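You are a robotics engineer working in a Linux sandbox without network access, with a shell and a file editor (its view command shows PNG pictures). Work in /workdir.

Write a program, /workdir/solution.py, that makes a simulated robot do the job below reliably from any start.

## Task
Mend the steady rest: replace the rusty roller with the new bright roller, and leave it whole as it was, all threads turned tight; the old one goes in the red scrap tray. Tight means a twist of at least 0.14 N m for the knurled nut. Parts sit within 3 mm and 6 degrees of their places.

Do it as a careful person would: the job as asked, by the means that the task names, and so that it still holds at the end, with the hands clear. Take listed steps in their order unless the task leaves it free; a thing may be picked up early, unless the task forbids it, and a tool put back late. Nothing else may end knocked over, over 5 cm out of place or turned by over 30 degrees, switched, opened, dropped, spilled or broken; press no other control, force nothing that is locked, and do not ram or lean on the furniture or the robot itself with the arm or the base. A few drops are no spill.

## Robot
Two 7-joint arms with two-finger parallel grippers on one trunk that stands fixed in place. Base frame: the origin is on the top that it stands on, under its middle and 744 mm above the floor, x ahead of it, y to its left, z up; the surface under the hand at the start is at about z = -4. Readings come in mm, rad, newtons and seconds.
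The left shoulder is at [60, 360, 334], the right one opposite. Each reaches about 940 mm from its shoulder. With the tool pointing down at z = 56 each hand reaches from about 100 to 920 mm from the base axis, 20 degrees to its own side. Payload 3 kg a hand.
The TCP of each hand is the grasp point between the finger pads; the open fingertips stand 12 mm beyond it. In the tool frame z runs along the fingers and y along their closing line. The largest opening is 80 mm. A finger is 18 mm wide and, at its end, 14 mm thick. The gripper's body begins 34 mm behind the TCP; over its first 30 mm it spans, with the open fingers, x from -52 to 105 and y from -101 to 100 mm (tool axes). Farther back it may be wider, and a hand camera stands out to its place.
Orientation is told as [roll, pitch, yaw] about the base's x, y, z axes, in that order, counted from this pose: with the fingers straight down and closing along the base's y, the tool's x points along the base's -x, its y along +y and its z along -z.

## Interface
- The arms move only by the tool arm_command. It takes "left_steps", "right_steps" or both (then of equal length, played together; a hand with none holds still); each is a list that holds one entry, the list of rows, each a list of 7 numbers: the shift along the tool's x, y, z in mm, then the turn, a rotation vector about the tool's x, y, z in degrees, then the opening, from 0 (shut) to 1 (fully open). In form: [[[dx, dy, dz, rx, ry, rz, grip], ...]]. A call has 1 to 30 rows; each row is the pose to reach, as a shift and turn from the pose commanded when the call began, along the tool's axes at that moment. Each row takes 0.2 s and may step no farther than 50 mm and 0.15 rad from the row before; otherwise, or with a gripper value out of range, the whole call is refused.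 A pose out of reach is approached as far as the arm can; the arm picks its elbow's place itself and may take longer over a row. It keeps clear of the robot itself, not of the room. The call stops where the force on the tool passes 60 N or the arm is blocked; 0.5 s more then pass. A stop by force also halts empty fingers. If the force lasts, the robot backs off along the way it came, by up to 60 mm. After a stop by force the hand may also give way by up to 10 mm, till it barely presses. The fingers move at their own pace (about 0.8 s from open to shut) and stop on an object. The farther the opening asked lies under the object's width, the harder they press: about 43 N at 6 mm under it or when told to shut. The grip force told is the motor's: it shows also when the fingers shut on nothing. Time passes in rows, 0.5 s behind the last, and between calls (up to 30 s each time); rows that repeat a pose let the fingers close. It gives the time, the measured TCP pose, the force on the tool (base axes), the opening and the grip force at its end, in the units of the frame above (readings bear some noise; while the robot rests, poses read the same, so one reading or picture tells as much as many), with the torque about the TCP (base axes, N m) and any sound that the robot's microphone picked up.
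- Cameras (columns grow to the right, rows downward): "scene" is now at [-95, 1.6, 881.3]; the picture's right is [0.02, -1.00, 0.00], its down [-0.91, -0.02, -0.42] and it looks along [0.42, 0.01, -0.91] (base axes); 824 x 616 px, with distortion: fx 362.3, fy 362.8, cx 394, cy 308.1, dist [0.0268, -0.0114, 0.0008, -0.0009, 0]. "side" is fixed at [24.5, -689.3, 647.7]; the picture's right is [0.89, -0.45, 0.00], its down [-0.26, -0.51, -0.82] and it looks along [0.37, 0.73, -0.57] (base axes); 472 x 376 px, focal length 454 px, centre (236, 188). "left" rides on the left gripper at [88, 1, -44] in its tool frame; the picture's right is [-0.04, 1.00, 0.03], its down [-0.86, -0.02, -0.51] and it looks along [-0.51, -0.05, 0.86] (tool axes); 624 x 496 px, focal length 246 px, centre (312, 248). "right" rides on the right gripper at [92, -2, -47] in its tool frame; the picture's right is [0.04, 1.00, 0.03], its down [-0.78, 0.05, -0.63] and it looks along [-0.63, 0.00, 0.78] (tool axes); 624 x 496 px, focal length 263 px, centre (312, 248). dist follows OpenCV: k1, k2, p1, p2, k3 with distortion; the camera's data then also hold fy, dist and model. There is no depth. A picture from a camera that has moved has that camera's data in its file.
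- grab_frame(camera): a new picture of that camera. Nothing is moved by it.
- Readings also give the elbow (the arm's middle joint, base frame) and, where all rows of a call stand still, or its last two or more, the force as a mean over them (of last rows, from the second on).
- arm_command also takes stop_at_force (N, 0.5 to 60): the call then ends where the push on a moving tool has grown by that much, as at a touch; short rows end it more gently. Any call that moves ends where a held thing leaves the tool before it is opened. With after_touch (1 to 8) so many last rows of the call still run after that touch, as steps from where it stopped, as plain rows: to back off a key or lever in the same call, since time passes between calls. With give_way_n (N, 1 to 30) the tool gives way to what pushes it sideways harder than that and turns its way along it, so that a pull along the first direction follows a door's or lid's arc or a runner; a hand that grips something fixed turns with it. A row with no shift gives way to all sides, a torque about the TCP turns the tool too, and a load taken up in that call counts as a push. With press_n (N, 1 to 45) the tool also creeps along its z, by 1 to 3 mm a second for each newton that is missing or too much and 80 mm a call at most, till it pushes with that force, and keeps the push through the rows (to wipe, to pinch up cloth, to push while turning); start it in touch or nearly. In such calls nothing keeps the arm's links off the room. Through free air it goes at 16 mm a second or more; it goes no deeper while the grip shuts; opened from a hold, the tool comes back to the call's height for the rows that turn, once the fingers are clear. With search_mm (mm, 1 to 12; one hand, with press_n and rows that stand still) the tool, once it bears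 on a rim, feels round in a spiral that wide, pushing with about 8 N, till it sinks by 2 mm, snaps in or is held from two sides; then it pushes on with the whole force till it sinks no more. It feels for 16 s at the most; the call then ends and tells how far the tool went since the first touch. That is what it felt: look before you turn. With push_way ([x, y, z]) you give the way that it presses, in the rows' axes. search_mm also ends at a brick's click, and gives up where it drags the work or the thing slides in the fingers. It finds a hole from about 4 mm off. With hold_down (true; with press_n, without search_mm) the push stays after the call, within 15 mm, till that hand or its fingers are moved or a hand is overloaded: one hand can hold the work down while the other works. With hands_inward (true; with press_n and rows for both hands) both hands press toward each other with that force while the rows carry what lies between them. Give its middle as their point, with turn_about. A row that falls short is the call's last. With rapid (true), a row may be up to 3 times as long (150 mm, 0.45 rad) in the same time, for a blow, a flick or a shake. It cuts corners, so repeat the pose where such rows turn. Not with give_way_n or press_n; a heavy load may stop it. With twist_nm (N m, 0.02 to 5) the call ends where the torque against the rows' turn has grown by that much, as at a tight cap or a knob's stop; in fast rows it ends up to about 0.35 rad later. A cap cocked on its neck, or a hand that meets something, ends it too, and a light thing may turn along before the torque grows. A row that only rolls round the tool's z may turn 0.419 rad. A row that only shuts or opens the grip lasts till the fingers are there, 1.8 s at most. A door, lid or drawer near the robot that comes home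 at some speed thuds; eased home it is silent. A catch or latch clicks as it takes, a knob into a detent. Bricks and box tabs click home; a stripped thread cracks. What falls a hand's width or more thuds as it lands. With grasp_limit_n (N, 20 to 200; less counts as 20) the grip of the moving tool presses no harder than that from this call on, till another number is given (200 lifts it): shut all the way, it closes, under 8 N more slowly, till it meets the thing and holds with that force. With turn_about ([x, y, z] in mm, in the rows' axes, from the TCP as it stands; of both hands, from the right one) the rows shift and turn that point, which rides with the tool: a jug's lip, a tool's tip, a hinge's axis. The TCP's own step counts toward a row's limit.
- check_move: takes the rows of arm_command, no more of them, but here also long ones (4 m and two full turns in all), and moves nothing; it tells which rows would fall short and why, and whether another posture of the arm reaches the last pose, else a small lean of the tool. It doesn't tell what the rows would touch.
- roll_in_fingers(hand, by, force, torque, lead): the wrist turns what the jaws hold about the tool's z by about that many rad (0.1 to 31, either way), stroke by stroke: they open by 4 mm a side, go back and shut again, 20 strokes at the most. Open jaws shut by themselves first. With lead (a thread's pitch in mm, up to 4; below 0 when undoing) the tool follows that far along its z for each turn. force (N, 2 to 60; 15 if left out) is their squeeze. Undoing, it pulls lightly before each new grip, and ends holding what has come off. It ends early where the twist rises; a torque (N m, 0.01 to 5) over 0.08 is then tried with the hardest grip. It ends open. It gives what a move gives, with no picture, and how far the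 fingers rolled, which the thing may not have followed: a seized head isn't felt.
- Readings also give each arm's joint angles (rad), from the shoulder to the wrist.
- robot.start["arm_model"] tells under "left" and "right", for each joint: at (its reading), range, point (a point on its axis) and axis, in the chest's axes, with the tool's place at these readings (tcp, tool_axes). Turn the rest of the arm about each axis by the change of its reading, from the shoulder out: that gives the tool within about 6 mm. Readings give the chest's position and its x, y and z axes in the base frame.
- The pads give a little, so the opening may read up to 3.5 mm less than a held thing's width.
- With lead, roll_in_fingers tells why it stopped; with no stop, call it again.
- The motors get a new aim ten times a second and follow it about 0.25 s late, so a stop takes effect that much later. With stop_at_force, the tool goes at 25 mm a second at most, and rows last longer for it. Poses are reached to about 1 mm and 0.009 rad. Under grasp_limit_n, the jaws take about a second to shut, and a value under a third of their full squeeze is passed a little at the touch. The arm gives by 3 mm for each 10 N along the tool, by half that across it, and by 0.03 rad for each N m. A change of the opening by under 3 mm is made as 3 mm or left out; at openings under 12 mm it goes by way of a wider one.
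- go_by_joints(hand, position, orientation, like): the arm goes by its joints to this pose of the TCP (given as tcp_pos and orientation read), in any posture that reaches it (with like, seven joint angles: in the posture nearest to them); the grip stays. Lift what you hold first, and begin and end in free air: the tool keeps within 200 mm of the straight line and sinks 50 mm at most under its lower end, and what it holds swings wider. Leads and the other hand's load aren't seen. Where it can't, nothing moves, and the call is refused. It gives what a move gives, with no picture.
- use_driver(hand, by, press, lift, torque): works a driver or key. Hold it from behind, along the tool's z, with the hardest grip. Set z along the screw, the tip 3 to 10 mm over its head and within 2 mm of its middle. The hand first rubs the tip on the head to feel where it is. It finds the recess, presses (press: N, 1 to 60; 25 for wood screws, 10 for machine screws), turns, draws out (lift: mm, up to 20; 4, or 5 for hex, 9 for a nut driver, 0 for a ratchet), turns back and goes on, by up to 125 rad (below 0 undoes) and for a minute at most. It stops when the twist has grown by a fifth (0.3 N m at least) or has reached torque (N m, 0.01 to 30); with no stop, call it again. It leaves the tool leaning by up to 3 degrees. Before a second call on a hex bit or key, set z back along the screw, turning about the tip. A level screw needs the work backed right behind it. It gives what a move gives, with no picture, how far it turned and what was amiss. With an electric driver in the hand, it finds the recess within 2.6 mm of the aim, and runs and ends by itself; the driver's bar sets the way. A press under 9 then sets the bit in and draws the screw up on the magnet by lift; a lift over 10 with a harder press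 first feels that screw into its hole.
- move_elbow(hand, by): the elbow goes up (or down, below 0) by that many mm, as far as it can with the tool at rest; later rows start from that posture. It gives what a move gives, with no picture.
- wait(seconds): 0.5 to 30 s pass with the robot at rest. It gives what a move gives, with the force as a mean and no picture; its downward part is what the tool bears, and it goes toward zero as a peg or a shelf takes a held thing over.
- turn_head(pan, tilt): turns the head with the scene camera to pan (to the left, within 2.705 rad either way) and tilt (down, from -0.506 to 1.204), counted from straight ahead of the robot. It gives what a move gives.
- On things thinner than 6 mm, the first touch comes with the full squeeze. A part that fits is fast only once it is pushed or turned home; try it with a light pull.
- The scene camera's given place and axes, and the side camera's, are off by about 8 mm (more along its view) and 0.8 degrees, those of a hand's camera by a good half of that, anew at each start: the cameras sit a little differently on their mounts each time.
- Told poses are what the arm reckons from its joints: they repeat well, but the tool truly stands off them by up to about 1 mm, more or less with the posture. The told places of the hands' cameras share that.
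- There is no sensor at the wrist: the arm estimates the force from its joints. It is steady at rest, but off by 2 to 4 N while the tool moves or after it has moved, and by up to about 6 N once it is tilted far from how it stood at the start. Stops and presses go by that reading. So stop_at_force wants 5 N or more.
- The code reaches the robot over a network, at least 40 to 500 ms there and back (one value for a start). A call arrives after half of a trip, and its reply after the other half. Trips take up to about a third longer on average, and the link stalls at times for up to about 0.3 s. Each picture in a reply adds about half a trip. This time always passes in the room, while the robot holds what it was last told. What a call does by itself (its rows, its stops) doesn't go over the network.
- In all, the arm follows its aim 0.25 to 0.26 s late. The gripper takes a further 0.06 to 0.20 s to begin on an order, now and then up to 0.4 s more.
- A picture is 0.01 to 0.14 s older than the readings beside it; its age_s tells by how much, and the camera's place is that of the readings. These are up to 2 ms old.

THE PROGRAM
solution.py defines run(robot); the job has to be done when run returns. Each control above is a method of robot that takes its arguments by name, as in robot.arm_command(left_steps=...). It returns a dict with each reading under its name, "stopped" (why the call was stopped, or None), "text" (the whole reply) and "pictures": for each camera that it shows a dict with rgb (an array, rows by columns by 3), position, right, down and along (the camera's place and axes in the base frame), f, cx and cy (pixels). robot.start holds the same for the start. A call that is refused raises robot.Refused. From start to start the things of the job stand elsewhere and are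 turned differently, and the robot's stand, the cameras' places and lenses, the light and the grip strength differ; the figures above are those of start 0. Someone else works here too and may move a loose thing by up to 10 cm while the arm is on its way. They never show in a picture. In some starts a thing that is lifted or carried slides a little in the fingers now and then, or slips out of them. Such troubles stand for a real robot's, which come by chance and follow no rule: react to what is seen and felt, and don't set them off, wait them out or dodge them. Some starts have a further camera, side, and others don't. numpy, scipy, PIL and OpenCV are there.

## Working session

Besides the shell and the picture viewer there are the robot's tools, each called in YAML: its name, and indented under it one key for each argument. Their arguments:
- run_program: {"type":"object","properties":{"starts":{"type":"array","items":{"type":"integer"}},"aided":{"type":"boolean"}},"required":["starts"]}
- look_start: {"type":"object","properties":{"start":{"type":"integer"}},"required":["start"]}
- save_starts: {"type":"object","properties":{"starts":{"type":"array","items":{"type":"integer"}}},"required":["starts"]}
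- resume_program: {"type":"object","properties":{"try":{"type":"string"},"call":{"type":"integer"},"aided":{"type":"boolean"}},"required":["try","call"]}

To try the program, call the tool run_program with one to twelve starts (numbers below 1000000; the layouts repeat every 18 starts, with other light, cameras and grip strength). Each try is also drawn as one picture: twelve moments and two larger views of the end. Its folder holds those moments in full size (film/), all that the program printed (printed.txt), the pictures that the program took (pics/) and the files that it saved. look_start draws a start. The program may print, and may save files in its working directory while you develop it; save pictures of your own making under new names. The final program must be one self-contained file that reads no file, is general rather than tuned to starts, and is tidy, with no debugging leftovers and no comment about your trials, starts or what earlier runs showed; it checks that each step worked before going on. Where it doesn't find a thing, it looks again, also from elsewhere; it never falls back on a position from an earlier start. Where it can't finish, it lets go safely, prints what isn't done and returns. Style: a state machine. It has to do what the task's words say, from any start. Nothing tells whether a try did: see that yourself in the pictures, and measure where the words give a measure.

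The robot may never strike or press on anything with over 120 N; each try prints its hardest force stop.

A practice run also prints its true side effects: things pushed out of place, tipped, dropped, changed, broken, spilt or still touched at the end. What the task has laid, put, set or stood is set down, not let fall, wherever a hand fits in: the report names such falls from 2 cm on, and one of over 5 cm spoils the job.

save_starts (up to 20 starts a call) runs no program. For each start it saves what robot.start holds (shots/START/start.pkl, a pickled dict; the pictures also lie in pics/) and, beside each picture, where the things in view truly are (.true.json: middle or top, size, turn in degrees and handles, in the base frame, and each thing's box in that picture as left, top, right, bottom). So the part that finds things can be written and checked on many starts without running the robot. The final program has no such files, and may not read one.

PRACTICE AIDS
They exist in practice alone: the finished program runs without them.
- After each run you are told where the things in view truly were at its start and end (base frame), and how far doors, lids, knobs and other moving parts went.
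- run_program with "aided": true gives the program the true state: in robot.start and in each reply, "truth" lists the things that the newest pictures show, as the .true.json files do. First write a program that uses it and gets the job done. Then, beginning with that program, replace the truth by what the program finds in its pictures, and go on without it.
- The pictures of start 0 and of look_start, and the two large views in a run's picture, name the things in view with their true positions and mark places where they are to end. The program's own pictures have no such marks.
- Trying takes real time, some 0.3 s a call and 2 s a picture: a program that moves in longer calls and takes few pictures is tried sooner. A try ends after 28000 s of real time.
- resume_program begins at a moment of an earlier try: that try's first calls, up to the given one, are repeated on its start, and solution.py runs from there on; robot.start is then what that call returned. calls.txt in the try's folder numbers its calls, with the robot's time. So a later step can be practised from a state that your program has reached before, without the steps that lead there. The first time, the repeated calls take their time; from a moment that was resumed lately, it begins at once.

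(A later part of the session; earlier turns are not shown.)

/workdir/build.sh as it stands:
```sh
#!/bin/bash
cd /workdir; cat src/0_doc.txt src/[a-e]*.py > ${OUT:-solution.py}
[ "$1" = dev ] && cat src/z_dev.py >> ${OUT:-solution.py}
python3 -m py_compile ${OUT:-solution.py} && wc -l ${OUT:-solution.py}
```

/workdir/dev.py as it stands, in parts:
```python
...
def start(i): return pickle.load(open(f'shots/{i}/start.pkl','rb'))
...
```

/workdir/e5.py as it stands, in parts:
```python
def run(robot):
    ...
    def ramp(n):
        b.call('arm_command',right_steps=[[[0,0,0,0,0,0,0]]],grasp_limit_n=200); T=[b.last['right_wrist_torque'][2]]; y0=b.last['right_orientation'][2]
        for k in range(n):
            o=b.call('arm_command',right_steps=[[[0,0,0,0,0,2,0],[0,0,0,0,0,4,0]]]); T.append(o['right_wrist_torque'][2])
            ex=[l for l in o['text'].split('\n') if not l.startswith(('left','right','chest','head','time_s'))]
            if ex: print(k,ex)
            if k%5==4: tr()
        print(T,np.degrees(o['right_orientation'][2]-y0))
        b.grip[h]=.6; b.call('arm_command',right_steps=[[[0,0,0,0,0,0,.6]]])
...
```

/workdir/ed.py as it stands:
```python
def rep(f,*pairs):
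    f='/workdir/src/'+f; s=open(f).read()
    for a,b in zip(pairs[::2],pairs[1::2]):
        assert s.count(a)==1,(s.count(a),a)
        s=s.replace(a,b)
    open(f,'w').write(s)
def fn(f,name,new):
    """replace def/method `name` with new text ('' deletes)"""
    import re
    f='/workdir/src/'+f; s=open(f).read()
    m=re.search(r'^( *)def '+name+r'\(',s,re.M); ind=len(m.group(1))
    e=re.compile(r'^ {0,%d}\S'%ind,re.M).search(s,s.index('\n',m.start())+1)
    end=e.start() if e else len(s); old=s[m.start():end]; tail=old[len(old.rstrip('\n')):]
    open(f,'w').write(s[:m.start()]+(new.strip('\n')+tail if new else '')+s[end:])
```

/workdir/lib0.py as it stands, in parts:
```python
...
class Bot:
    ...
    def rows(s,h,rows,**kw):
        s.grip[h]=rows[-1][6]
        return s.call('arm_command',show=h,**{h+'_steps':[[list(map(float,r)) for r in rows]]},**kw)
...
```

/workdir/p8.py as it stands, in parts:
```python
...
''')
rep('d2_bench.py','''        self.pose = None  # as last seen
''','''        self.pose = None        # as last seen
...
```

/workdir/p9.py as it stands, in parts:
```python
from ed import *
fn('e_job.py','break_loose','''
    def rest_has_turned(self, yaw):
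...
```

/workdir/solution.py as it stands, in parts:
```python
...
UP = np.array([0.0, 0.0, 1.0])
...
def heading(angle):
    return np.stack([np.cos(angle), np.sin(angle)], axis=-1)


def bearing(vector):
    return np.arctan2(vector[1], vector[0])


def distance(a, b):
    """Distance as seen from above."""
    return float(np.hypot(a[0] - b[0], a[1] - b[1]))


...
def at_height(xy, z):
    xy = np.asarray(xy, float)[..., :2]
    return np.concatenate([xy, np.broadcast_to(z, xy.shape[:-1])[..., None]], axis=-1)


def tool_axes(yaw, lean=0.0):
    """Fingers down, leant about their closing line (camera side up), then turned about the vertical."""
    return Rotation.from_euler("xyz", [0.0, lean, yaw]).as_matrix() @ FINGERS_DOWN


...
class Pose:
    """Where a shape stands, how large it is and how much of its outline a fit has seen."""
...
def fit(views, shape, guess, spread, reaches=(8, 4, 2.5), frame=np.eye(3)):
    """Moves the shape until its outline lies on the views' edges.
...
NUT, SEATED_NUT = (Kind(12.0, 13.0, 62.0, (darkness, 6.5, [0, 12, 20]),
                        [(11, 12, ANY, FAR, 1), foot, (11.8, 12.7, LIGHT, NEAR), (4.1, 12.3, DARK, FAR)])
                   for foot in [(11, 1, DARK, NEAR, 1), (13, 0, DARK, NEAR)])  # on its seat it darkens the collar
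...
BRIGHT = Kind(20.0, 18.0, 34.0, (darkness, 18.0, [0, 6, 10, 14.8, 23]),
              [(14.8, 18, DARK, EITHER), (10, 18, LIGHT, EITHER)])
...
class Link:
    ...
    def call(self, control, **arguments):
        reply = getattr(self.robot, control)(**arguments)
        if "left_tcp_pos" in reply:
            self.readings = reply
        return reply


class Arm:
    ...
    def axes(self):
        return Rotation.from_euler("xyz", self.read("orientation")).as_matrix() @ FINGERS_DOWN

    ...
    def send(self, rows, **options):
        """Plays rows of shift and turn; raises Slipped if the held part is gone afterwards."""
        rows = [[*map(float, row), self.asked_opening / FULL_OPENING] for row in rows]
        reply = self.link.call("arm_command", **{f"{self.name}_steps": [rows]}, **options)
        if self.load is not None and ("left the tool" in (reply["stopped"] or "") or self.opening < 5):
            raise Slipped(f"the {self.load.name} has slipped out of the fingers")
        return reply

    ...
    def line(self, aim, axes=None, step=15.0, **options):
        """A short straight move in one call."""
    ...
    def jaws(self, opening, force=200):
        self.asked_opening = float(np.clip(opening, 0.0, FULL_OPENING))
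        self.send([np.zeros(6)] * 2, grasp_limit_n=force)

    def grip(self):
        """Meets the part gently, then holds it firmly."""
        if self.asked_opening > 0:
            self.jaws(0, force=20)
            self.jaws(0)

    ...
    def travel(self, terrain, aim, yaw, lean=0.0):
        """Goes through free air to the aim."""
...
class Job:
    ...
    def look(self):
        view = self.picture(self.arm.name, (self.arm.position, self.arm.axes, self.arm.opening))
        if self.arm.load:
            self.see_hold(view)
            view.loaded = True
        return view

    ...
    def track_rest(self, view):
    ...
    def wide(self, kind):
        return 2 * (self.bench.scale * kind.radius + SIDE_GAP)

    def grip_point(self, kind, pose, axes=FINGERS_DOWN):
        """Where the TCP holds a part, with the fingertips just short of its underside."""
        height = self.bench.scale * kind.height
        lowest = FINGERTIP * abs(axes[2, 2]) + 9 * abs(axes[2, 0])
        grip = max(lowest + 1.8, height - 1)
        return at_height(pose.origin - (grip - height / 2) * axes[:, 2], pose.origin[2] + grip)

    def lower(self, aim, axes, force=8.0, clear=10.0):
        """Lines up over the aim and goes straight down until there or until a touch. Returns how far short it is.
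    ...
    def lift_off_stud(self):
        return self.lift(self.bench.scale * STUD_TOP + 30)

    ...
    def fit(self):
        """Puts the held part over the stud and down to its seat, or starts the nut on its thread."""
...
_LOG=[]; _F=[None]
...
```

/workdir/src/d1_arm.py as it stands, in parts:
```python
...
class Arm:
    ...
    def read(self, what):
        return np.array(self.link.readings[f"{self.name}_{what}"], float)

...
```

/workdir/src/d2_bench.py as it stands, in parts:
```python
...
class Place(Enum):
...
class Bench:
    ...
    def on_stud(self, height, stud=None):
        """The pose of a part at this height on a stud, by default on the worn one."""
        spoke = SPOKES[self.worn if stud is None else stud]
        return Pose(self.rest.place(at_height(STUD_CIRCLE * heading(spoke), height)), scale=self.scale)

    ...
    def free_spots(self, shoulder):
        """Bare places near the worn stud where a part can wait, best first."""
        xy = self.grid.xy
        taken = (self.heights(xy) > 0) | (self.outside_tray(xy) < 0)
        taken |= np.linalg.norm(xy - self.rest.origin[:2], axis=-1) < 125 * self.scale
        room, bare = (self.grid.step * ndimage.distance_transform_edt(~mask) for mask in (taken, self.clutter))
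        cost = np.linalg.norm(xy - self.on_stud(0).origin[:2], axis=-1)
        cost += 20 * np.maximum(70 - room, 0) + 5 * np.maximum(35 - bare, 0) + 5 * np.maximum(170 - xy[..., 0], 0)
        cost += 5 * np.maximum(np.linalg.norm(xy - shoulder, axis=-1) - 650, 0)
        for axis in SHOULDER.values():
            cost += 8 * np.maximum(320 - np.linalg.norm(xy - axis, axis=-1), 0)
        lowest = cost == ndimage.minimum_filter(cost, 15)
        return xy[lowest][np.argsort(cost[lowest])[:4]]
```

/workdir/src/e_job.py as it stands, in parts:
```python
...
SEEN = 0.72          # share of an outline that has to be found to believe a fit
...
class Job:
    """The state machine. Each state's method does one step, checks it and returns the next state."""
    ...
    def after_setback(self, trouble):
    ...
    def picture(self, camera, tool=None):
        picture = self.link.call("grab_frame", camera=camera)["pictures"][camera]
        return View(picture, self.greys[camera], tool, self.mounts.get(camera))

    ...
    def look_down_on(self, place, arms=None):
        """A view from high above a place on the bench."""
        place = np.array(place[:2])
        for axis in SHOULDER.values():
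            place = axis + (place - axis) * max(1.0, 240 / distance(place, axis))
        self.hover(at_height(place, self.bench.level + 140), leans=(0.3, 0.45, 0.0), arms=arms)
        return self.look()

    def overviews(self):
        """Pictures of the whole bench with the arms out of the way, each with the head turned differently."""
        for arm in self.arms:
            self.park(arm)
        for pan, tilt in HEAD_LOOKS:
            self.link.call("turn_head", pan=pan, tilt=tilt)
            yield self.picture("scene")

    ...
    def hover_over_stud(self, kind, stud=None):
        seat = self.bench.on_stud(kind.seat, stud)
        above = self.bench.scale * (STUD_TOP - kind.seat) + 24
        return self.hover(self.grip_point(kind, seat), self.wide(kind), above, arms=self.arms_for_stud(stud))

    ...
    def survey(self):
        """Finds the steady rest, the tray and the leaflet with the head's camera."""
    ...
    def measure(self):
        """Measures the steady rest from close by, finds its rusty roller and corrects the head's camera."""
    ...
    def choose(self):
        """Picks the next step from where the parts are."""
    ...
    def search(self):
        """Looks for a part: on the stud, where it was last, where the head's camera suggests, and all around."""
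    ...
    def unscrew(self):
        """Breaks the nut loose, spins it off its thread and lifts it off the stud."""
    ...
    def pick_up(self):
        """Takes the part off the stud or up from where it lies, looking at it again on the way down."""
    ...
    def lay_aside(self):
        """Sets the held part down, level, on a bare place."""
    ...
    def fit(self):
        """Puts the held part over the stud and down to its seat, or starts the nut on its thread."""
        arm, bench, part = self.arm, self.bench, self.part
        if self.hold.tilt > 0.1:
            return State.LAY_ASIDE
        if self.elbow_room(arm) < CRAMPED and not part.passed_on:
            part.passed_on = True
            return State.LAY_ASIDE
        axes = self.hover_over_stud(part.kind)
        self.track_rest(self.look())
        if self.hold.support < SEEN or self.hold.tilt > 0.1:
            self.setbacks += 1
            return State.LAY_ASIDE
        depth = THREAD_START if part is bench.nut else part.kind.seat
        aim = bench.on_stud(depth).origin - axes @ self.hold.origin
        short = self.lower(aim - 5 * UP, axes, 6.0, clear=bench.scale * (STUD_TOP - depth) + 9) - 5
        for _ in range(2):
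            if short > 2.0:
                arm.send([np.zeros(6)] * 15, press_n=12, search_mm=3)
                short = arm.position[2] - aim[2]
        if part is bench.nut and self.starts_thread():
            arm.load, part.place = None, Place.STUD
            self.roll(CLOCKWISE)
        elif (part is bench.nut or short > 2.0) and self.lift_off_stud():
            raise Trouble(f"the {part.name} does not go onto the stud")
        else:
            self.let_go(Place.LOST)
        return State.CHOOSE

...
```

```bash
cd /workdir && for r in 51 52; do sed -n '/== FIT new/,/== SEARCH new/p' runs/025_start$r/trace.txt | tail -14 | cut -c1-420; done; grep -c search_mm runs/02[45]_start*/trace.txt | tr '\n' ' '
```

```text
  #176 line r t406 [160.7, -62.0, 33.1] [0.002, 0.002, 1.244] F [2.6, 0.3, 1.4] Tz -0.13 op 0.0 {'stop_at_force': 14.0} ['stopped in row 6 (right hand): the held thing left the tool; the commanded pose is now the measured one']
!!  Slipped the new roller has slipped out of the fingers
== SEARCH new roller real 529
== FIT new roller real 553
  #198 travel r t437 [341.8, 20.0, 101.7] [-0.002, -0.002, 0.934] F [-0.5, 0.1, -1.0] Tz 0.05 op 38.4 {} 
  #199 pic 26 right
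   > see_hold [-0.1, 0.2, 21.5] sup1.00 tilt1.1
   > track_rest [316.1, 59.1, -10.5] sup0.88 tilt0.0 yaw4.3 stud[341.9, 21.1, -10.5]
  #200 line r t439 [342.3, 20.8, 86.2] [-0.002, -0.002, 0.932] F [0.7, 0.2, -0.7] Tz 0.07 op 38.4 {'stop_at_force': 6.0} 
  #201 line r t442 [342.3, 21.7, 69.8] [-0.002, -0.002, 0.934] F [1.1, -0.5, -0.7] Tz 0.09 op 38.4 {'stop_at_force': 6.0} ["stopped in row 12 (right hand): the force on the tool changed by as much as was asked; the commanded pose now lies on the row's line, as far along as "]
   > lower 30.6
  #202 fit r t462 [343.0, 24.6, 44.1] [0.002, -0.007, 0.915] F [-2.2, -0.2, 8.0] Tz -0.01 op 38.4 {'press_n': 12, 'search_mm': 3} ['the right tool went since the first touch: [0.7, 3.2, -0.2]']
  #203 jaws r t463 [343.0, 24.6, 44.1] [0.002, -0.007, 0.913] F [0.7, 0.3, 0.9] Tz -0.03 op 47.3 {'grasp_limit_n': 200} 
== SEARCH new roller real 623
== FIT new roller real 555
  #161 travel r t429 [311.4, -22.9, 112.8] [-0.003, 0.005, 0.935] F [-0.8, 2.3, -3.0] Tz -0.04 op 41.4 {} 
  #162 pic 26 right
   > see_hold [0.6, 0.1, 18.5] sup1.00 tilt0.4
   > track_rest [283.3, 17.6, -5.6] sup0.91 tilt0.0 yaw4.5 stud[311.2, -22.9, -5.6]
  #163 line r t431 [311.3, -22.6, 93.0] [0.0, 0.0, 0.93] F [-2.4, 0.6, -1.3] Tz 0.13 op 41.4 {'stop_at_force': 6.0} 
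  #164 line r t434 [311.4, -23.2, 73.7] [0.0, 0.0, 0.93] F [0.8, -1.5, -3.8] Tz 0.0 op 41.4 {'stop_at_force': 6.0} ["stopped in row 13 (right hand): the force on the tool changed by as much as was asked; the commanded pose now lies on the row's line, as far along as "]
   > lower 30.2
  #165 fit r t453 [312.5, -19.8, 48.0] [0.0, 0.0, 0.934] F [-7.0, 2.7, -1.0] Tz 0.01 op 41.4 {'press_n': 12, 'search_mm': 3} ['the right tool went since the first touch: [0.7, 3.4, -1.0]']
  #166 jaws r t455 [312.5, -19.8, 48.2] [0.0, 0.0, 0.934] F [-0.1, -0.1, -1.9] Tz -0.05 op 50.4 {'grasp_limit_n': 200} 
== SEARCH new roller real 654
runs/024_start20/trace.txt:2 runs/024_start25/trace.txt:0 runs/024_start26/trace.txt:2 runs/024_start32/trace.txt:1 runs/024_start47/trace.txt:0 runs/024_start53/trace.txt:1 runs/025_start36/trace.txt:0 runs/025_start37/trace.txt:1 runs/025_start38/trace.txt:0 runs/025_start39/trace.txt:2 runs/025_start40/trace.txt:2 runs/025_start41/trace.txt:1 runs/025_start42/trace.txt:0 runs/025_start45/trace.txt:0 runs/025_start48/trace.txt:2 runs/025_start51/trace.txt:1 runs/025_start52/trace.txt:1 runs/025_start71/trace.txt:2 
```

```bash
cd /workdir && for r in runs/02[345]_start*; do echo -n "${r#runs/}: "; awk '/^== /{s=($2=="FIT")?$3:""} s&&/> lower/{printf "%s %s",s,$3; printf "; "} s&&/search_mm/{match($0,/tool went[^]]*/); printf "[%s %s] ",$3,substr($0,RSTART+10,70)}' $r/trace.txt; echo; done
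```

```text
023_start10: new 31.3; [r since the first touch: [1.6, -1.1, -0.1]', 'stopped in row 15 (right h] collar 5.3; nut 3.9; 
023_start13: new 5.4; collar 4.4; nut 5.4; 
023_start15: new 5.3; collar 5.0; nut 4.2; 
023_start29: new 31.7; [r since the first touch: [-0.3, -0.3, -25.7]', 'stopped in row 15 (right] collar 13.0; [r since the first touch: [0.4, -0.7, -7.3]', 'stopped in row 11 (right h] nut 6.1; 
023_start35: new 5.5; collar 13.8; [r since the first touch: [-0.2, -1.0, -7.8]', 'stops so far: 11, the har] nut 4.6; 
023_start6: new 5.2; collar 5.3; nut 6.6; 
024_start20: new 32.9; [r since the first touch: [-0.6, -1.5, -27.4]', 'stopped in row 15 (right] collar 13.0; [l since the first touch: [-0.7, 0.2, 0.0]']] nut 5.7; 
024_start25: new 5.0; collar 5.2; nut 3.4; 
024_start26: new 29.5; [r since the first touch: [-1.2, -1.5, 0.0]', 'stopped in row 15 (right h] collar 5.2; nut 7.5; [l since the first touch: [0.0, 0.0, 0.0]', 'stopped in row 15 (left hand] 
024_start32: new 31.2; [r since the first touch: [0.1, -0.4, -26.1]', 'stopped in row 13 (right ] collar 4.8; nut 4.0; 
024_start47: new 5.1; collar 4.7; nut 4.7; 
024_start53: new 32.4; [r since the first touch: [-0.1, -0.2, -0.7]', 'stopped in row 15 (right ] collar 5.2; nut 4.6; 
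025_start36: new 5.5; collar 5.2; nut 5.7; 
025_start37: new 4.8; collar 12.8; [r since the first touch: [-0.7, -0.5, -7.0]', 'stopped in row 11 (right ] nut 3.5; 
025_start38: new 5.2; collar 5.0; nut 5.9; 
025_start39: new 32.7; [r since the first touch: [-0.5, -1.1, -26.3]', 'stopped in row 15 (right] collar 12.2; [r since the first touch: [0.1, -0.4, 0.0]', 'stopped in row 15 (right ha] nut 5.5; 
025_start40: new 31.2; [r since the first touch: [-0.2, -0.3, -25.4]', 'stopped in row 15 (right] collar 12.1; [r since the first touch: [0.0, -1.1, -0.1]', 'stopped in row 15 (right h] nut 5.2; 
025_start41: new 32.5; [r since the first touch: [-0.3, -0.5, -26.5]', 'stopped in row 15 (right] collar 5.2; nut 5.3; 
025_start42: new 5.1; collar 5.3; nut 6.1; 
025_start45: new 5.3; collar 5.4; nut 4.1; 
025_start48: new 30.5; [r since the first touch: [0.0, -0.4, 1.2]']] collar 11.6; [r since the first touch: [-0.1, -0.1, 0.0]', 'stopped in row 15 (right h] nut 5.3; 
025_start51: new 30.6; [r since the first touch: [0.7, 3.2, -0.2]']] collar 5.0; nut 4.5; 
025_start52: new 30.2; [r since the first touch: [0.7, 3.4, -1.0]']] collar 4.7; nut 6.3; 
025_start71: new 33.1; [r since the first touch: [0.1, -0.7, 0.0]', 'stopped in row 15 (right ha] collar 4.9; nut 9.0; [r since the first touch: [-1.7, -2.2, 0.0]']] 
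```

```bash
cd /workdir && for r in runs/01[79]_start* runs/02[345]_start*; do grep -B1 "Slipped" $r/trace.txt | grep -v "^--" | sed -E 's/ F \[.*//; s/ \[[-0-9., ]*\]$//' | tr '\n' ' ' | sed "s/!!  Slipped the//g; s/has slipped out of the fingers/;/g" | awk -v r=${r#runs/} 'NF{print r, $0}'; done; grep -h "!!" runs/01[79]_start*/trace.txt runs/02[345]_start*/trace.txt | grep -v Slipped | cut -c1-70| sort | uniq -c
```

```text
017_start1   #178 line r t412 [444.7, -119.2, 34.6]  nut ; 
017_start8   #148 travel r t482 [267.8, 187.7, 79.6]  new roller ; 
019_start12   #208 line r t572 [423.8, -84.8, 24.8]  new roller ; 
019_start13   #216 line l t654 [319.4, 342.5, 45.0]  new roller ; 
019_start16   #147 travel r t398 [237.7, 120.2, 111.5]  new roller ; 
023_start13   #98 travel r t370 [419.1, -156.5, 67.1]  nut ;   #141 line r t430 [364.7, -2.9, 76.8]  rusty roller ; 
023_start6   #252 travel l t557 [378.4, 273.7, 97.9]  new roller ; 
024_start20   #80 line l t333 [399.7, -152.0, 26.5]  nut ; 
024_start25   #126 line l t406 [297.7, -43.8, 100.5]  rusty roller ; 
024_start26   #155 travel l t472 [362.3, -151.7, 109.4]  rusty roller ; 
024_start32   #101 line r t356 [394.4, 9.3, 79.7]  rusty roller ; 
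025_start36   #209 travel l t517 [361.1, -45.8, 113.7]  nut ; 
025_start38   #118 line l t404 [282.9, -40.7, 97.0]  rusty roller ; 
025_start41   #100 travel r t392 [250.9, -31.6, 100.6]  collar ;   #153 line r t495 [307.1, 334.9, 39.2]  new roller ;   #192 travel l t588 [357.0, 244.2, 73.5]  new roller ; 
025_start51   #176 line r t406 [160.7, -62.0, 33.1]  new roller ; 
      3 !!  OutOfReach no hand gets to [198. 370.  13.]
      1 !!  Trouble a nut does not turn tight
      1 !!  Trouble something is in the way under the new roller
      1 !!  Trouble the collar has moved
      3 !!  Trouble the fingers did not get round the nut
      1 !!  Trouble the new roller could not be taken
      3 !!  Trouble the new roller has moved
      1 !!  Trouble the nut could not be taken
      1 !!  Trouble the right hand did not get to [243. 254.  77.]
      1 !!  Trouble the right hand did not get to [243. 254.  78.]
      6 !!  Trouble the steady rest was not where it had been
```

```bash
cd /workdir && cat > t_slip.py <<'E'
import re,glob,numpy as np
rx=re.compile(r'#\d+ (\w+) ([lr]) t(\d+) \[([-\d., ]+)\].* op ([\d.]+) (\{.*?\})')
for f in sorted(glob.glob('runs/0*_start*/trace.txt')):
    L=open(f).read().split('\n'); tg=None; path=0; last=None; rest=None;n=0
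    for i,l in enumerate(L):
        m=re.search(r'(?:track_rest|calibrate_hand) \[([-\d., ]+)\]',l)
        if m: rest=np.array(eval(m.group(1)))
        m=rx.search(l)
        if m:
            p=np.array(eval(m.group(4))); t=int(m.group(3))
            if last is not None: path+=np.linalg.norm(p-last)
            last=p
            if m.group(1) in('jaws',): tg=t; path=0; p0=p
        if 'Slipped' in l and rest is not None:
            land=next((x for x in L[i:] if re.search(r'see_(loose|on_stud) \[',x)),'')
            mm=re.search(r'\[([-\d., ]+)\]',land)
            q=np.array(eval(mm.group(1))) if mm else np.full(3,np.nan)
            print(f.split('/')[1],l.split()[3],f'dt {t-tg} path {path:.0f} up {p[2]-p0[2]:.0f} r_rest {np.linalg.norm((p-rest)[:2]):.0f} landed {np.linalg.norm((q-p)[:2]):.0f} away z {q[2]-rest[2]:.0f} r {np.linalg.norm((q-rest)[:2]):.0f}')
E
python3 t_slip.py
```

```text
013_start1 rusty dt 3 path 28 up 28 r_rest 46 landed 1 away z 32 r 46
013_start2 rusty dt 2 path 27 up 27 r_rest 215 landed 6 away z 0 r 220
013_start2 rusty dt 6 path 69 up 61 r_rest 241 landed 28 away z 0 r 217
013_start2 rusty dt 2 path 25 up 25 r_rest 305 landed nan away z nan r nan
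015_start5 nut dt 19 path 223 up -68 r_rest 210 landed 6 away z 0 r 215
015_start5 nut dt 2 path 23 up 23 r_rest 214 landed 2 away z 0 r 213
015_start5 nut dt 2 path 28 up 28 r_rest 213 landed 2 away z 0 r 215
015_start6 nut dt 351 path 918 up 102 r_rest 53 landed 6 away z 73 r 59
017_start1 nut dt 2 path 24 up 24 r_rest 194 landed 1 away z 0 r 193
017_start8 new dt 5 path 109 up 63 r_rest 253 landed 18 away z 0 r 271
019_start12 new dt 2 path 17 up 17 r_rest 202 landed 31 away z 0 r 233
019_start13 new dt 2 path 29 up 29 r_rest 301 landed 1 away z 0 r 301
019_start16 new dt 5 path 151 up 98 r_rest 113 landed 91 away z 0 r 181
023_start13 nut dt 10 path 181 up -26 r_rest 212 landed 8 away z 0 r 208
023_start13 rusty dt 2 path 24 up 24 r_rest 50 landed 0 away z 36 r 50
023_start6 new dt 9 path 234 up 86 r_rest 202 landed 7 away z 0 r 205
024_start20 nut dt 8 path 215 up -59 r_rest 209 landed 0 away z 0 r 209
024_start25 rusty dt 3 path 52 up 52 r_rest 48 landed 1 away z 35 r 48
024_start26 rusty dt 6 path 115 up 61 r_rest 102 landed 33 away z 0 r 134
024_start32 rusty dt 2 path 36 up 36 r_rest 50 landed 0 away z 35 r 50
025_start36 nut dt 5 path 163 up 104 r_rest 95 landed 123 away z 0 r 217
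025_start38 rusty dt 2 path 50 up 50 r_rest 50 landed 1 away z 36 r 50
025_start41 collar dt 6 path 160 up 36 r_rest 123 landed 96 away z 0 r 218
025_start41 new dt 2 path 26 up 26 r_rest 276 landed 77 away z 0 r 337
025_start41 new dt 7 path 182 up 60 r_rest 187 landed 29 away z 0 r 215
025_start51 new dt 2 path 28 up 28 r_rest 197 landed 1 away z 0 r 196
```

```bash
cd /workdir && cat > p10.py <<'E'
from ed import *
rep('e_job.py','''        for _ in range(2):
            if short > 2.0:
                arm.send([np.zeros(6)] * 15, press_n=12, search_mm=3)
''','''        for feeling in ({}, {"search_mm": 3}, {"search_mm": 3}):
            if short > 2.0:
                arm.send([np.zeros(6)] * 15, press_n=12, **feeling)
''')
rep('d2_bench.py','5 * np.maximum(170 - xy[..., 0], 0)','8 * np.maximum(200 - xy[..., 0], 0)')
E
python3 p10.py; cat > x_drop.py <<'E'

# ---- experiment: drop parts on the way out of the ring
def run(robot):
    _F[0]=open('trace.txt','w'); job=Job(robot); _F.append(job); _F.append(_time.time())
    rng=np.random.default_rng(int(abs(robot.start['left_tcp_pos'][0])*1000)+int(robot.start['pictures']['scene']['rgb'].sum()%1000))
    b=job.bench
    NAMES={'nut':'knurled nut','collar':'thrust collar','rusty roller':'rusty roller','new roller':'bright roller'}
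    def true_of(part):
        best=None
        for e in _LOG[-4:]:
            for t in e['truth'] or []:
                if t['name']==NAMES[part.name] and 'centre' in t:
                    if min(distance(t['centre'],b.on_stud(0,s).origin) for s in range(3) if s!=b.worn)>4: best=t
        return best
    try:
        job.survey(); job.measure(); job.choose(); job.search()
        for part in (b.nut,b.collar,b.old,b.new):
            job.part=part
            for k in range(5):
                try:
                    if part is b.nut and k==0: job.unscrew()
                    else: job.pick_up()
                    if job.hold.tilt>0.1: job.lay_aside(); job.pick_up()
                    job.hover_over_stud(part.kind)
                except Trouble as e:
                    print('trouble',e); job.after_setback(e)
                    if part.place is Place.LOST:
                        try: job.search()
                        except Trouble: break
                    continue
                arm=job.arm; ang=b.rest.yaw+np.radians(rng.uniform(-150,-70)); d=rng.uniform(8,80)
                way=at_height(heading(ang),0.0); n=int(np.ceil(d/15)); rows=[]
                for i in range(1,n+7):
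                    s=d+15*(i-n-1); s=max(s,0)
                    rows.append([*map(float,arm.axes.T@(way*s)),0,0,0,0.0 if i<n+1 else (arm.opening+16)/80])
                arm.load=None; arm.asked_opening=arm.opening+16; part.place=Place.LOST
                job.link.call('arm_command',**{arm.name+'_steps':[rows]})
                job.link.call('wait',seconds=4)
                arm.jaws(80)
                job.look_down_on(b.rest.origin,[arm]); job.look_down_on(b.on_stud(0).origin+90*way,[arm])
                job.picture('scene')
                t=true_of(part)
                if t is None:
                    next(job.overviews()); t=true_of(part)
                if t is None: print(part.name,'d %.0f'%d,'NOT SEEN'); break
                c=np.array(t['centre']); loc=(c-b.rest.origin)@b.rest.axes/b.scale; r=np.hypot(*loc[:2])
                drop=(b.on_stud(0).origin+d*way-b.rest.origin)/b.scale
                flat=abs(loc[2]-part.kind.height/2)<2
                print(part.name[:3],'d %.0f r0 %.0f -> r %.0f a %.0f z %.0f'%(d,np.hypot(*drop[:2]),r,np.degrees(bearing(loc)),loc[2]-part.kind.height/2),'pic',len(_LOG)-1)
                if not flat or r<90: break
                part.pose=Pose(at_height(c,b.level),scale=b.scale); part.place=Place.LOOSE
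    except Exception: print(traceback.format_exc()[-500:])
    finally: pickle.dump(_LOG,open('log.pkl','wb'))
E
./build.sh dev && cat x_drop.py >> solution.py
```

```text
1556 solution.py
```

run_program:
  starts: [1,4,10,12,14]
  aided: true

```text
start 1: the program ran to its end; ended at 340 s after 134 calls; force stops 0; side effects: sr worn was dropped, not set down; picture: runs/026_start1/film.png
truly, at the start (base frame, mm): bright roller middle [311.0, 64.0, 38.0], turned -101.0 degrees; thrust collar middle [311.0, 64.0, 51.0], turned -101.0 degrees; bright roller middle [323.0, 262.0, 6.0], turned 26.0 degrees; thrust collar middle [369.0, 13.0, 51.0], turned -101.0 degrees; bright roller middle [385.0, 89.0, 38.0], turned -101.0 degrees; thrust collar middle [385.0, 89.0, 51.0], turned -101.0 degrees; knurled nut middle [311.0, 64.0, 63.0], turned -101.0 degrees; knurled nut middle [369.0, 13.0, 63.0], turned 71.0 degrees; knurled nut middle [385.0, 89.0, 63.0], turned -101.0 degrees; rusty roller middle [369.0, 13.0, 38.0], turned -101.0 degrees; red scrap tray top [315.0, -237.0, 1.0], turned -101.0 degrees; leaflet middle [648.0, 104.0, 141.0], turned -95.0 degrees; steady rest middle [352.0, 56.0, 32.0], turned -101.0 degrees; red scrap tray middle [315.0, -237.0, 11.0], turned -101.0 degrees; marker pen middle [719.0, 531.0, 6.0], turned -78.0 degrees; oilstone middle [678.0, -497.0, 9.0], turned -50.0 degrees
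truly, at the end (base frame, mm): bright roller middle [311.0, 64.0, 38.0], turned -102.0 degrees; thrust collar middle [311.0, 64.0, 51.0], turned -102.0 degrees; bright roller middle [369.0, 13.0, 38.0], turned 17.0 degrees; thrust collar middle [328.0, -17.0, 27.0], turned 135.0 degrees; bright roller middle [385.0, 89.0, 38.0], turned -102.0 degrees; thrust collar middle [385.0, 89.0, 51.0], turned -102.0 degrees; knurled nut middle [311.0, 64.0, 63.0], turned -102.0 degrees; knurled nut middle [370.0, -33.0, 38.0], turned 88.0 degrees; knurled nut middle [385.0, 89.0, 63.0], turned -102.0 degrees; rusty roller middle [310.0, -52.0, 16.0], turned -1.0 degrees; red scrap tray top [315.0, -237.0, 1.0], turned -101.0 degrees; steady rest middle [352.0, 56.0, 32.0], turned -102.0 degrees; red scrap tray middle [315.0, -237.0, 11.0], turned -101.0 degrees; leaflet middle [648.0, 104.0, 141.0], turned -95.0 degrees
nut d 48 r0 96 -> r 95 a -69 z 37 pic 11
col d 22 r0 63 -> r 91 a -96 z 27 pic 16
rus d 70 r0 109 -> r 124 a -101 z 11 pic 21
new d 16 r0 57 -> r 48 a -60 z 34 pic 26

start 4: the program ran to its end; ended at 583 s after 218 calls; force stops 0; side effects: sr worn was dropped, not set down; sr roller1 was dropped, not set down; picture: runs/026_start4/film.png
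truly, at the start (base frame, mm): bright roller middle [249.0, 33.0, 37.0], turned -90.0 degrees; thrust collar middle [249.0, 33.0, 52.0], turned -90.0 degrees; bright roller middle [246.0, 221.0, 3.0], turned -173.0 degrees; thrust collar middle [322.0, -9.0, 52.0], turned -90.0 degrees; bright roller middle [321.0, 75.0, 37.0], turned -90.0 degrees; thrust collar middle [321.0, 75.0, 52.0], turned -90.0 degrees; knurled nut middle [249.0, 33.0, 64.0], turned -90.0 degrees; knurled nut middle [322.0, -9.0, 64.0], turned 87.0 degrees; knurled nut middle [321.0, 75.0, 64.0], turned -90.0 degrees; rusty roller middle [322.0, -9.0, 37.0], turned -90.0 degrees; red scrap tray top [269.0, -287.0, -2.0], turned -90.0 degrees; leaflet middle [555.0, 47.0, 130.0], turned -89.0 degrees; steady rest middle [294.0, 33.0, 31.0], turned -90.0 degrees; marker pen middle [507.0, 450.0, 3.0], turned -82.0 degrees; oilstone middle [653.0, -505.0, 5.0], turned -129.0 degrees
truly, at the end (base frame, mm): bright roller middle [249.0, 33.0, 37.0], turned -90.0 degrees; thrust collar middle [249.0, 33.0, 52.0], turned -90.0 degrees; bright roller middle [332.0, -63.0, 41.0], turned -143.0 degrees; thrust collar middle [243.0, -7.0, 8.0], turned -46.0 degrees; bright roller middle [321.0, 75.0, 37.0], turned -90.0 degrees; thrust collar middle [321.0, 75.0, 52.0], turned -90.0 degrees; knurled nut middle [249.0, 33.0, 64.0], turned -90.0 degrees; knurled nut middle [242.0, 13.0, 6.0], turned -180.0 degrees; knurled nut middle [321.0, 75.0, 64.0], turned -90.0 degrees; rusty roller middle [280.0, -1.0, 14.0], turned -79.0 degrees; red scrap tray top [269.0, -287.0, -2.0], turned -90.0 degrees; steady rest middle [294.0, 33.0, 31.0], turned -90.0 degrees; red scrap tray middle [269.0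, -287.0, 9.0], turned -90.0 degrees; leaflet middle [555.0, 47.0, 130.0], turned -89.0 degrees; marker pen middle [507.0, 450.0, 3.0], turned -82.0 degrees
nut d 34 r0 67 -> r 55 a -159 z 6 pic 12
col d 42 r0 84 -> r 142 a -129 z 1 pic 17
trouble the collar could not be taken
col d 41 r0 76 -> r 56 a -109 z 10 pic 25
rus d 19 r0 58 -> r 38 a -115 z 11 pic 30
new d 68 r0 112 -> r 171 a -83 z 1 pic 35
new d 56 r0 101 -> r 101 a -70 z 38 pic 40

start 10: the program ran to its end; ended at 297 s after 87 calls; force stops 0; side effects: none; picture: runs/026_start10/film.png
truly, at the start (base frame, mm): bright roller middle [312.0, 14.0, 43.0], turned -83.0 degrees; thrust collar middle [312.0, 14.0, 57.0], turned -83.0 degrees; bright roller middle [316.0, 185.0, 8.0], turned -31.0 degrees; thrust collar middle [388.0, -17.0, 57.0], turned -83.0 degrees; bright roller middle [377.0, 65.0, 43.0], turned -83.0 degrees; thrust collar middle [377.0, 65.0, 57.0], turned -83.0 degrees; knurled nut middle [312.0, 14.0, 69.0], turned -83.0 degrees; knurled nut middle [388.0, -17.0, 69.0], turned -83.0 degrees; knurled nut middle [377.0, 65.0, 69.0], turned -83.0 degrees; rusty roller middle [388.0, -17.0, 43.0], turned -83.0 degrees; red scrap tray top [336.0, -257.0, 3.0], turned -81.0 degrees; leaflet middle [656.0, 116.0, 139.0], turned -92.0 degrees; red scrap tray middle [336.0, -257.0, 15.0], turned -81.0 degrees; oilstone middle [643.0, -454.0, 10.0], turned -89.0 degrees; steady rest middle [356.0, 20.0, 36.0], turned -83.0 degrees
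truly, at the end (base frame, mm): bright roller middle [311.0, 15.0, 43.0], turned -83.0 degrees; thrust collar middle [311.0, 15.0, 57.0], turned -83.0 degrees; bright roller middle [316.0, 185.0, 8.0], turned -31.0 degrees; thrust collar middle [387.0, -17.0, 57.0], turned -83.0 degrees; bright roller middle [377.0, 65.0, 43.0], turned -83.0 degrees; thrust collar middle [377.0, 65.0, 57.0], turned -83.0 degrees; knurled nut middle [311.0, 15.0, 69.0], turned -83.0 degrees; knurled nut middle [403.0, -91.0, 6.0], turned 146.0 degrees; knurled nut middle [377.0, 65.0, 69.0], turned -83.0 degrees; rusty roller middle [387.0, -17.0, 43.0], turned -83.0 degrees; red scrap tray top [336.0, -257.0, 3.0], turned -81.0 degrees; steady rest middle [355.0, 20.0, 36.0], turned -83.0 degrees; red scrap tray middle [336.0, -257.0, 15.0], turned -81.0 degrees; leaflet middle [656.0, 116.0, 139.0], turned -92.0 degrees; oilstone middle [643.0, -454.0, 10.0], turned -89.0 degrees
nut d 78 r0 121 -> r 119 a -76 z 1 pic 15
trouble no hand gets to [403. -91.  14.]
trouble no hand gets to [403. -91.  14.]
trouble no hand gets to [403. -91.  14.]
91.  14.]

During handling of the above exception, another exception occurred:

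Traceback (most recent call last):
  File "solution.py", line 1582, in run
    print('trouble',e); job.after_setback(e)
                        ~~~~~~~~~~~~~~~~~^^^
  File "solution.py", line 1549, in _abort
    if _T.count(_T[-1])>=(7 if isinstance(t,Slipped) else 3): raise RuntimeError('DEV ABORT')
                                                              ^^^^^^^^^^^^^^^^^^^^^^^^^^^^^^^
RuntimeError: DEV ABORT

start 12: the program ran to its end; ended at 554 s after 233 calls; force stops 0; side effects: none; picture: runs/026_start12/film.png
truly, at the start (base frame, mm): bright roller middle [296.0, 108.0, 34.0], turned -99.0 degrees; thrust collar middle [296.0, 108.0, 48.0], turned -99.0 degrees; bright roller middle [225.0, 316.0, 0.0], turned -162.0 degrees; thrust collar middle [359.0, 57.0, 48.0], turned -99.0 degrees; bright roller middle [372.0, 137.0, 34.0], turned -99.0 degrees; thrust collar middle [372.0, 137.0, 48.0], turned -99.0 degrees; knurled nut middle [296.0, 108.0, 60.0], turned -99.0 degrees; knurled nut middle [359.0, 57.0, 60.0], turned 115.0 degrees; knurled nut middle [372.0, 137.0, 60.0], turned -99.0 degrees; rusty roller middle [359.0, 57.0, 34.0], turned -99.0 degrees; red scrap tray top [309.0, -194.0, -5.0], turned -94.0 degrees; leaflet middle [602.0, 8.0, 133.0], turned -91.0 degrees; marker pen middle [615.0, 519.0, 0.0], turned -13.0 degrees; oilstone middle [654.0, -360.0, 2.0], turned -102.0 degrees
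truly, at the end (base frame, mm): bright roller middle [296.0, 108.0, 34.0], turned -99.0 degrees; thrust collar middle [296.0, 108.0, 48.0], turned -99.0 degrees; bright roller middle [327.0, 80.0, 0.0], turned -98.0 degrees; thrust collar middle [303.0, 50.0, 5.0], turned -40.0 degrees; bright roller middle [372.0, 137.0, 34.0], turned -99.0 degrees; thrust collar middle [372.0, 137.0, 48.0], turned -99.0 degrees; knurled nut middle [296.0, 108.0, 60.0], turned -99.0 degrees; knurled nut middle [344.0, -56.0, -2.0], turned -134.0 degrees; knurled nut middle [372.0, 137.0, 60.0], turned -99.0 degrees; rusty roller middle [316.0, 26.0, 26.0], turned 23.0 degrees; red scrap tray top [309.0, -194.0, -5.0], turned -94.0 degrees; steady rest middle [339.0, 101.0, 27.0], turned -99.0 degrees; red scrap tray middle [309.0, -194.0, 6.0], turned -94.0 degrees; leaflet middle [602.0, 8.0, 133.0], turned -91.0 degrees
nut d 62 r0 109 -> r 99 a -69 z 37 pic 12
col d 14 r0 55 -> r 63 a -114 z 9 pic 17
rus d 75 r0 121 -> r 190 a -92 z 0 pic 22
rus d 58 r0 86 -> r 83 a -99 z 26 pic 27
new d 39 r0 69 -> r 26 a -116 z 0 pic 35

start 14: the program ran to its end; ended at 420 s after 186 calls; force stops 0; side effects: none; picture: runs/026_start14/film.png
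truly, at the start (base frame, mm): bright roller middle [319.0, 49.0, 36.0], turned -88.0 degrees; thrust collar middle [319.0, 49.0, 50.0], turned -88.0 degrees; bright roller middle [203.0, 221.0, 0.0], turned -148.0 degrees; thrust collar middle [394.0, 9.0, 50.0], turned -88.0 degrees; bright roller middle [391.0, 94.0, 36.0], turned -88.0 degrees; thrust collar middle [391.0, 94.0, 50.0], turned -88.0 degrees; knurled nut middle [319.0, 49.0, 63.0], turned -88.0 degrees; knurled nut middle [394.0, 9.0, 63.0], turned 52.0 degrees; knurled nut middle [391.0, 94.0, 63.0], turned -88.0 degrees; rusty roller middle [394.0, 9.0, 36.0], turned -88.0 degrees; red scrap tray top [340.0, -264.0, -5.0], turned -86.0 degrees; leaflet middle [651.0, -32.0, 114.0], turned -76.0 degrees; steady rest middle [365.0, 50.0, 29.0], turned -88.0 degrees; marker pen middle [647.0, 472.0, -1.0], turned -3.0 degrees; oilstone middle [731.0, -443.0, 1.0], turned -67.0 degrees; red scrap tray middle [340.0, -264.0, 7.0], turned -86.0 degrees
truly, at the end (base frame, mm): bright roller middle [319.0, 49.0, 36.0], turned -90.0 degrees; thrust collar middle [319.0, 49.0, 50.0], turned -90.0 degrees; bright roller middle [353.0, -12.0, 22.0], turned 89.0 degrees; thrust collar middle [330.0, 4.0, 5.0], turned -156.0 degrees; bright roller middle [391.0, 94.0, 36.0], turned -88.0 degrees; thrust collar middle [391.0, 94.0, 50.0], turned -88.0 degrees; knurled nut middle [319.0, 49.0, 63.0], turned -88.0 degrees; knurled nut middle [363.0, -9.0, -2.0], turned 10.0 degrees; knurled nut middle [391.0, 94.0, 63.0], turned -88.0 degrees; rusty roller middle [326.0, 19.0, 12.0], turned -159.0 degrees; red scrap tray top [340.0, -264.0, -5.0], turned -86.0 degrees; steady rest middle [365.0, 50.0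, 29.0], turned -88.0 degrees; red scrap tray middle [340.0, -264.0, 7.0], turned -86.0 degrees; leaflet middle [651.0, -32.0, 114.0], turned -76.0 degrees
nut d 32 r0 70 -> r 60 a -96 z 0 pic 12
col d 60 r0 83 -> r 81 a -99 z 26 pic 17
trouble the rusty roller has slipped out of the fingers
trouble the rusty roller has slipped out of the fingers
rus d 38 r0 67 -> r 51 a -144 z 12 pic 28
new d 19 r0 57 -> r 62 a -105 z 21 pic 33
```

```bash
cd /workdir && ./build.sh dev; for r in 025_start36 025_start41 019_start16 024_start26; do echo $r; grep -B4 "Slipped" runs/$r/trace.txt | grep "#\|!!" | sed -E 's/ F \[.* op/ op/' | cut -c1-170;  grep -A40 "Slipped" runs/$r/trace.txt | grep "see_loose" | cut -c1-60; done
```

```text
1556 solution.py
025_start36
  #206 jaws l t512 [375.5, -154.6, 9.4] [-0.003, 0.0, -1.021] op 25.0 {'grasp_limit_n': 200} 
  #207 line l t514 [375.3, -154.4, 41.7] [-0.003, 0.0, -1.021] op 25.0 {'stop_at_force': 14.0} 
  #209 travel l t517 [361.1, -45.8, 113.7] [-0.002, -0.003, -0.923] op 0.0 {} ['stopped in row 12 (left hand): the held thing left the tool; the commanded pose is now the
!!  Slipped the nut has slipped out of the fingers
   > see_loose [372.3, -168.7, -3.9] sup0.87 tilt0.0
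   > see_loose [372.6, -169.1, -3.9] sup0.92 tilt0.0
025_start41
  #98 pic 16 right
  #100 travel r t392 [250.9, -31.6, 100.6] [-0.004, -0.007, 1.119] op 0.0 {} ['stopped in row 11 (right hand): the held thing left the tool; the commanded pose is now the
!!  Slipped the collar has slipped out of the fingers
  #150 line r t489 [306.7, 335.5, 12.7] [-0.002, -0.005, 1.231] op 57.2 {} 
  #151 jaws r t491 [306.9, 335.5, 12.9] [-0.002, -0.007, 1.23] op 42.5 {'grasp_limit_n': 20} 
  #152 jaws r t493 [306.9, 335.5, 12.9] [-0.002, -0.007, 1.23] op 42.5 {'grasp_limit_n': 200} 
  #153 line r t495 [307.1, 334.9, 39.2] [0.0, -0.007, 1.229] op 25.9 {'stop_at_force': 14.0} ['stopped in row 6 (right hand): the held thing left the tool; the commanded 
!!  Slipped the new roller has slipped out of the fingers
  #189 jaws l t581 [353.3, 396.2, 13.6] [0.0, 0.002, 0.122] op 42.5 {'grasp_limit_n': 200} 
  #190 line l t584 [353.7, 396.0, 40.5] [0.0, 0.002, 0.122] op 42.5 {'stop_at_force': 14.0} 
  #192 travel l t588 [357.0, 244.2, 73.5] [0.003, 0.002, -0.264] op 0.0 {} ['stopped in row 13 (left hand): the held thing left the tool; the commanded pose is now the me
!!  Slipped the new roller has slipped out of the fingers
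   > see_loose [178.4, -94.6, -5.1] sup1.00 tilt0.0
   > see_loose [353.2, 396.1, -5.3] sup1.00 tilt0.0
   > see_loose [352.7, 396.3, -4.6] sup1.00 tilt0.0
   > see_loose [356.7, 273.2, -4.6] sup1.00 tilt0.0
   > see_loose [356.7, 273.0, -4.6] sup1.00 tilt0.0
019_start16
  #144 jaws r t393 [190.8, 210.0, 13.4] [-0.004, -0.007, 1.347] op 41.2 {'grasp_limit_n': 200} 
  #145 line r t395 [190.8, 209.8, 40.5] [-0.004, -0.007, 1.347] op 41.2 {'stop_at_force': 14.0} 
  #147 travel r t398 [237.7, 120.2, 111.5] [-0.002, -0.009, 1.188] op 1.5 {} ['stopped in row 11 (right hand): the held thing left the tool; the commanded pose is now the
!!  Slipped the new roller has slipped out of the fingers
   > see_loose [148.7, 138.0, -4.3] sup1.00 tilt0.0
   > see_loose [148.7, 137.8, -4.3] sup1.00 tilt0.0
024_start26
  #152 jaws l t466 [369.0, -87.7, 48.7] [-0.002, 0.0, -0.967] op 38.0 {'grasp_limit_n': 200} 
  #153 line l t468 [369.1, -87.5, 98.7] [-0.002, 0.0, -0.969] op 38.0 {'stop_at_force': 14.0} 
  #155 travel l t472 [362.3, -151.7, 109.4] [-0.004, 0.089, -1.607] op 6.9 {} ['stopped in row 7 (left hand): the held thing left the tool; the commanded pose is now the 
!!  Slipped the rusty roller has slipped out of the fingers
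   > see_loose [362.9, -184.9, -0.8] sup1.00 tilt0.0
   > see_loose [362.5, -184.9, -0.8] sup1.00 tilt0.0
```

```bash
cd /workdir && cat > x_lift.py <<'E'

# ---- experiment: lift the rest by a nut
def run(robot):
    _F[0]=open('trace.txt','w'); job=Job(robot); _F.append(job); _F.append(_time.time())
    b=job.bench
    try:
        job.survey(); job.measure(); job.part=b.nut; arm=job.arm
        for kind in (NUT,BRIGHT):
            seat=b.on_stud(kind.seat,1); yaw=b.rest.yaw
            g=job.grip_point(kind,seat)+UP
            arm.jaws(job.wide(kind))
            arm.travel(b,g+50*UP,yaw); job.track_rest(job.look())
            seat=b.on_stud(kind.seat,1); g=job.grip_point(kind,seat)+UP
            print('low',job.lower(g,tool_axes(yaw))); arm.grip()
            f0=job.link.call('wait',seconds=1)
            for h in (6,20,45):
                o=arm.line(g+h*UP,step=3.0); f=job.link.call('wait',seconds=1)
                v=job.look(); p=max((fit([v],b.shape,Pose(b.rest.origin+z*UP,b.rest.axes,b.scale),[3,3,8,.2,.2,.05],(12,12,6,4,2.5))[0] for z in (h-2,h-8,h/2)),key=lambda p:p.support)
                print(h,np.round(arm.position-g,1),np.round(np.subtract(f['right_force'],f0['right_force']),1),np.round(np.subtract(f['right_wrist_torque'],f0['right_wrist_torque']),2),arm.opening,np.round(p.origin-b.rest.origin),np.round(p.axes[:2,2],2),round(p.support,2))
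            arm.line(g,step=2.0); arm.jaws(job.wide(kind)); job.lift_off_stud()
    except Exception: print(traceback.format_exc()[-500:])
    finally: pickle.dump(_LOG,open('log.pkl','wb'))
E
./build.sh dev && cat x_lift.py >> solution.py
```

```text
1556 solution.py
```

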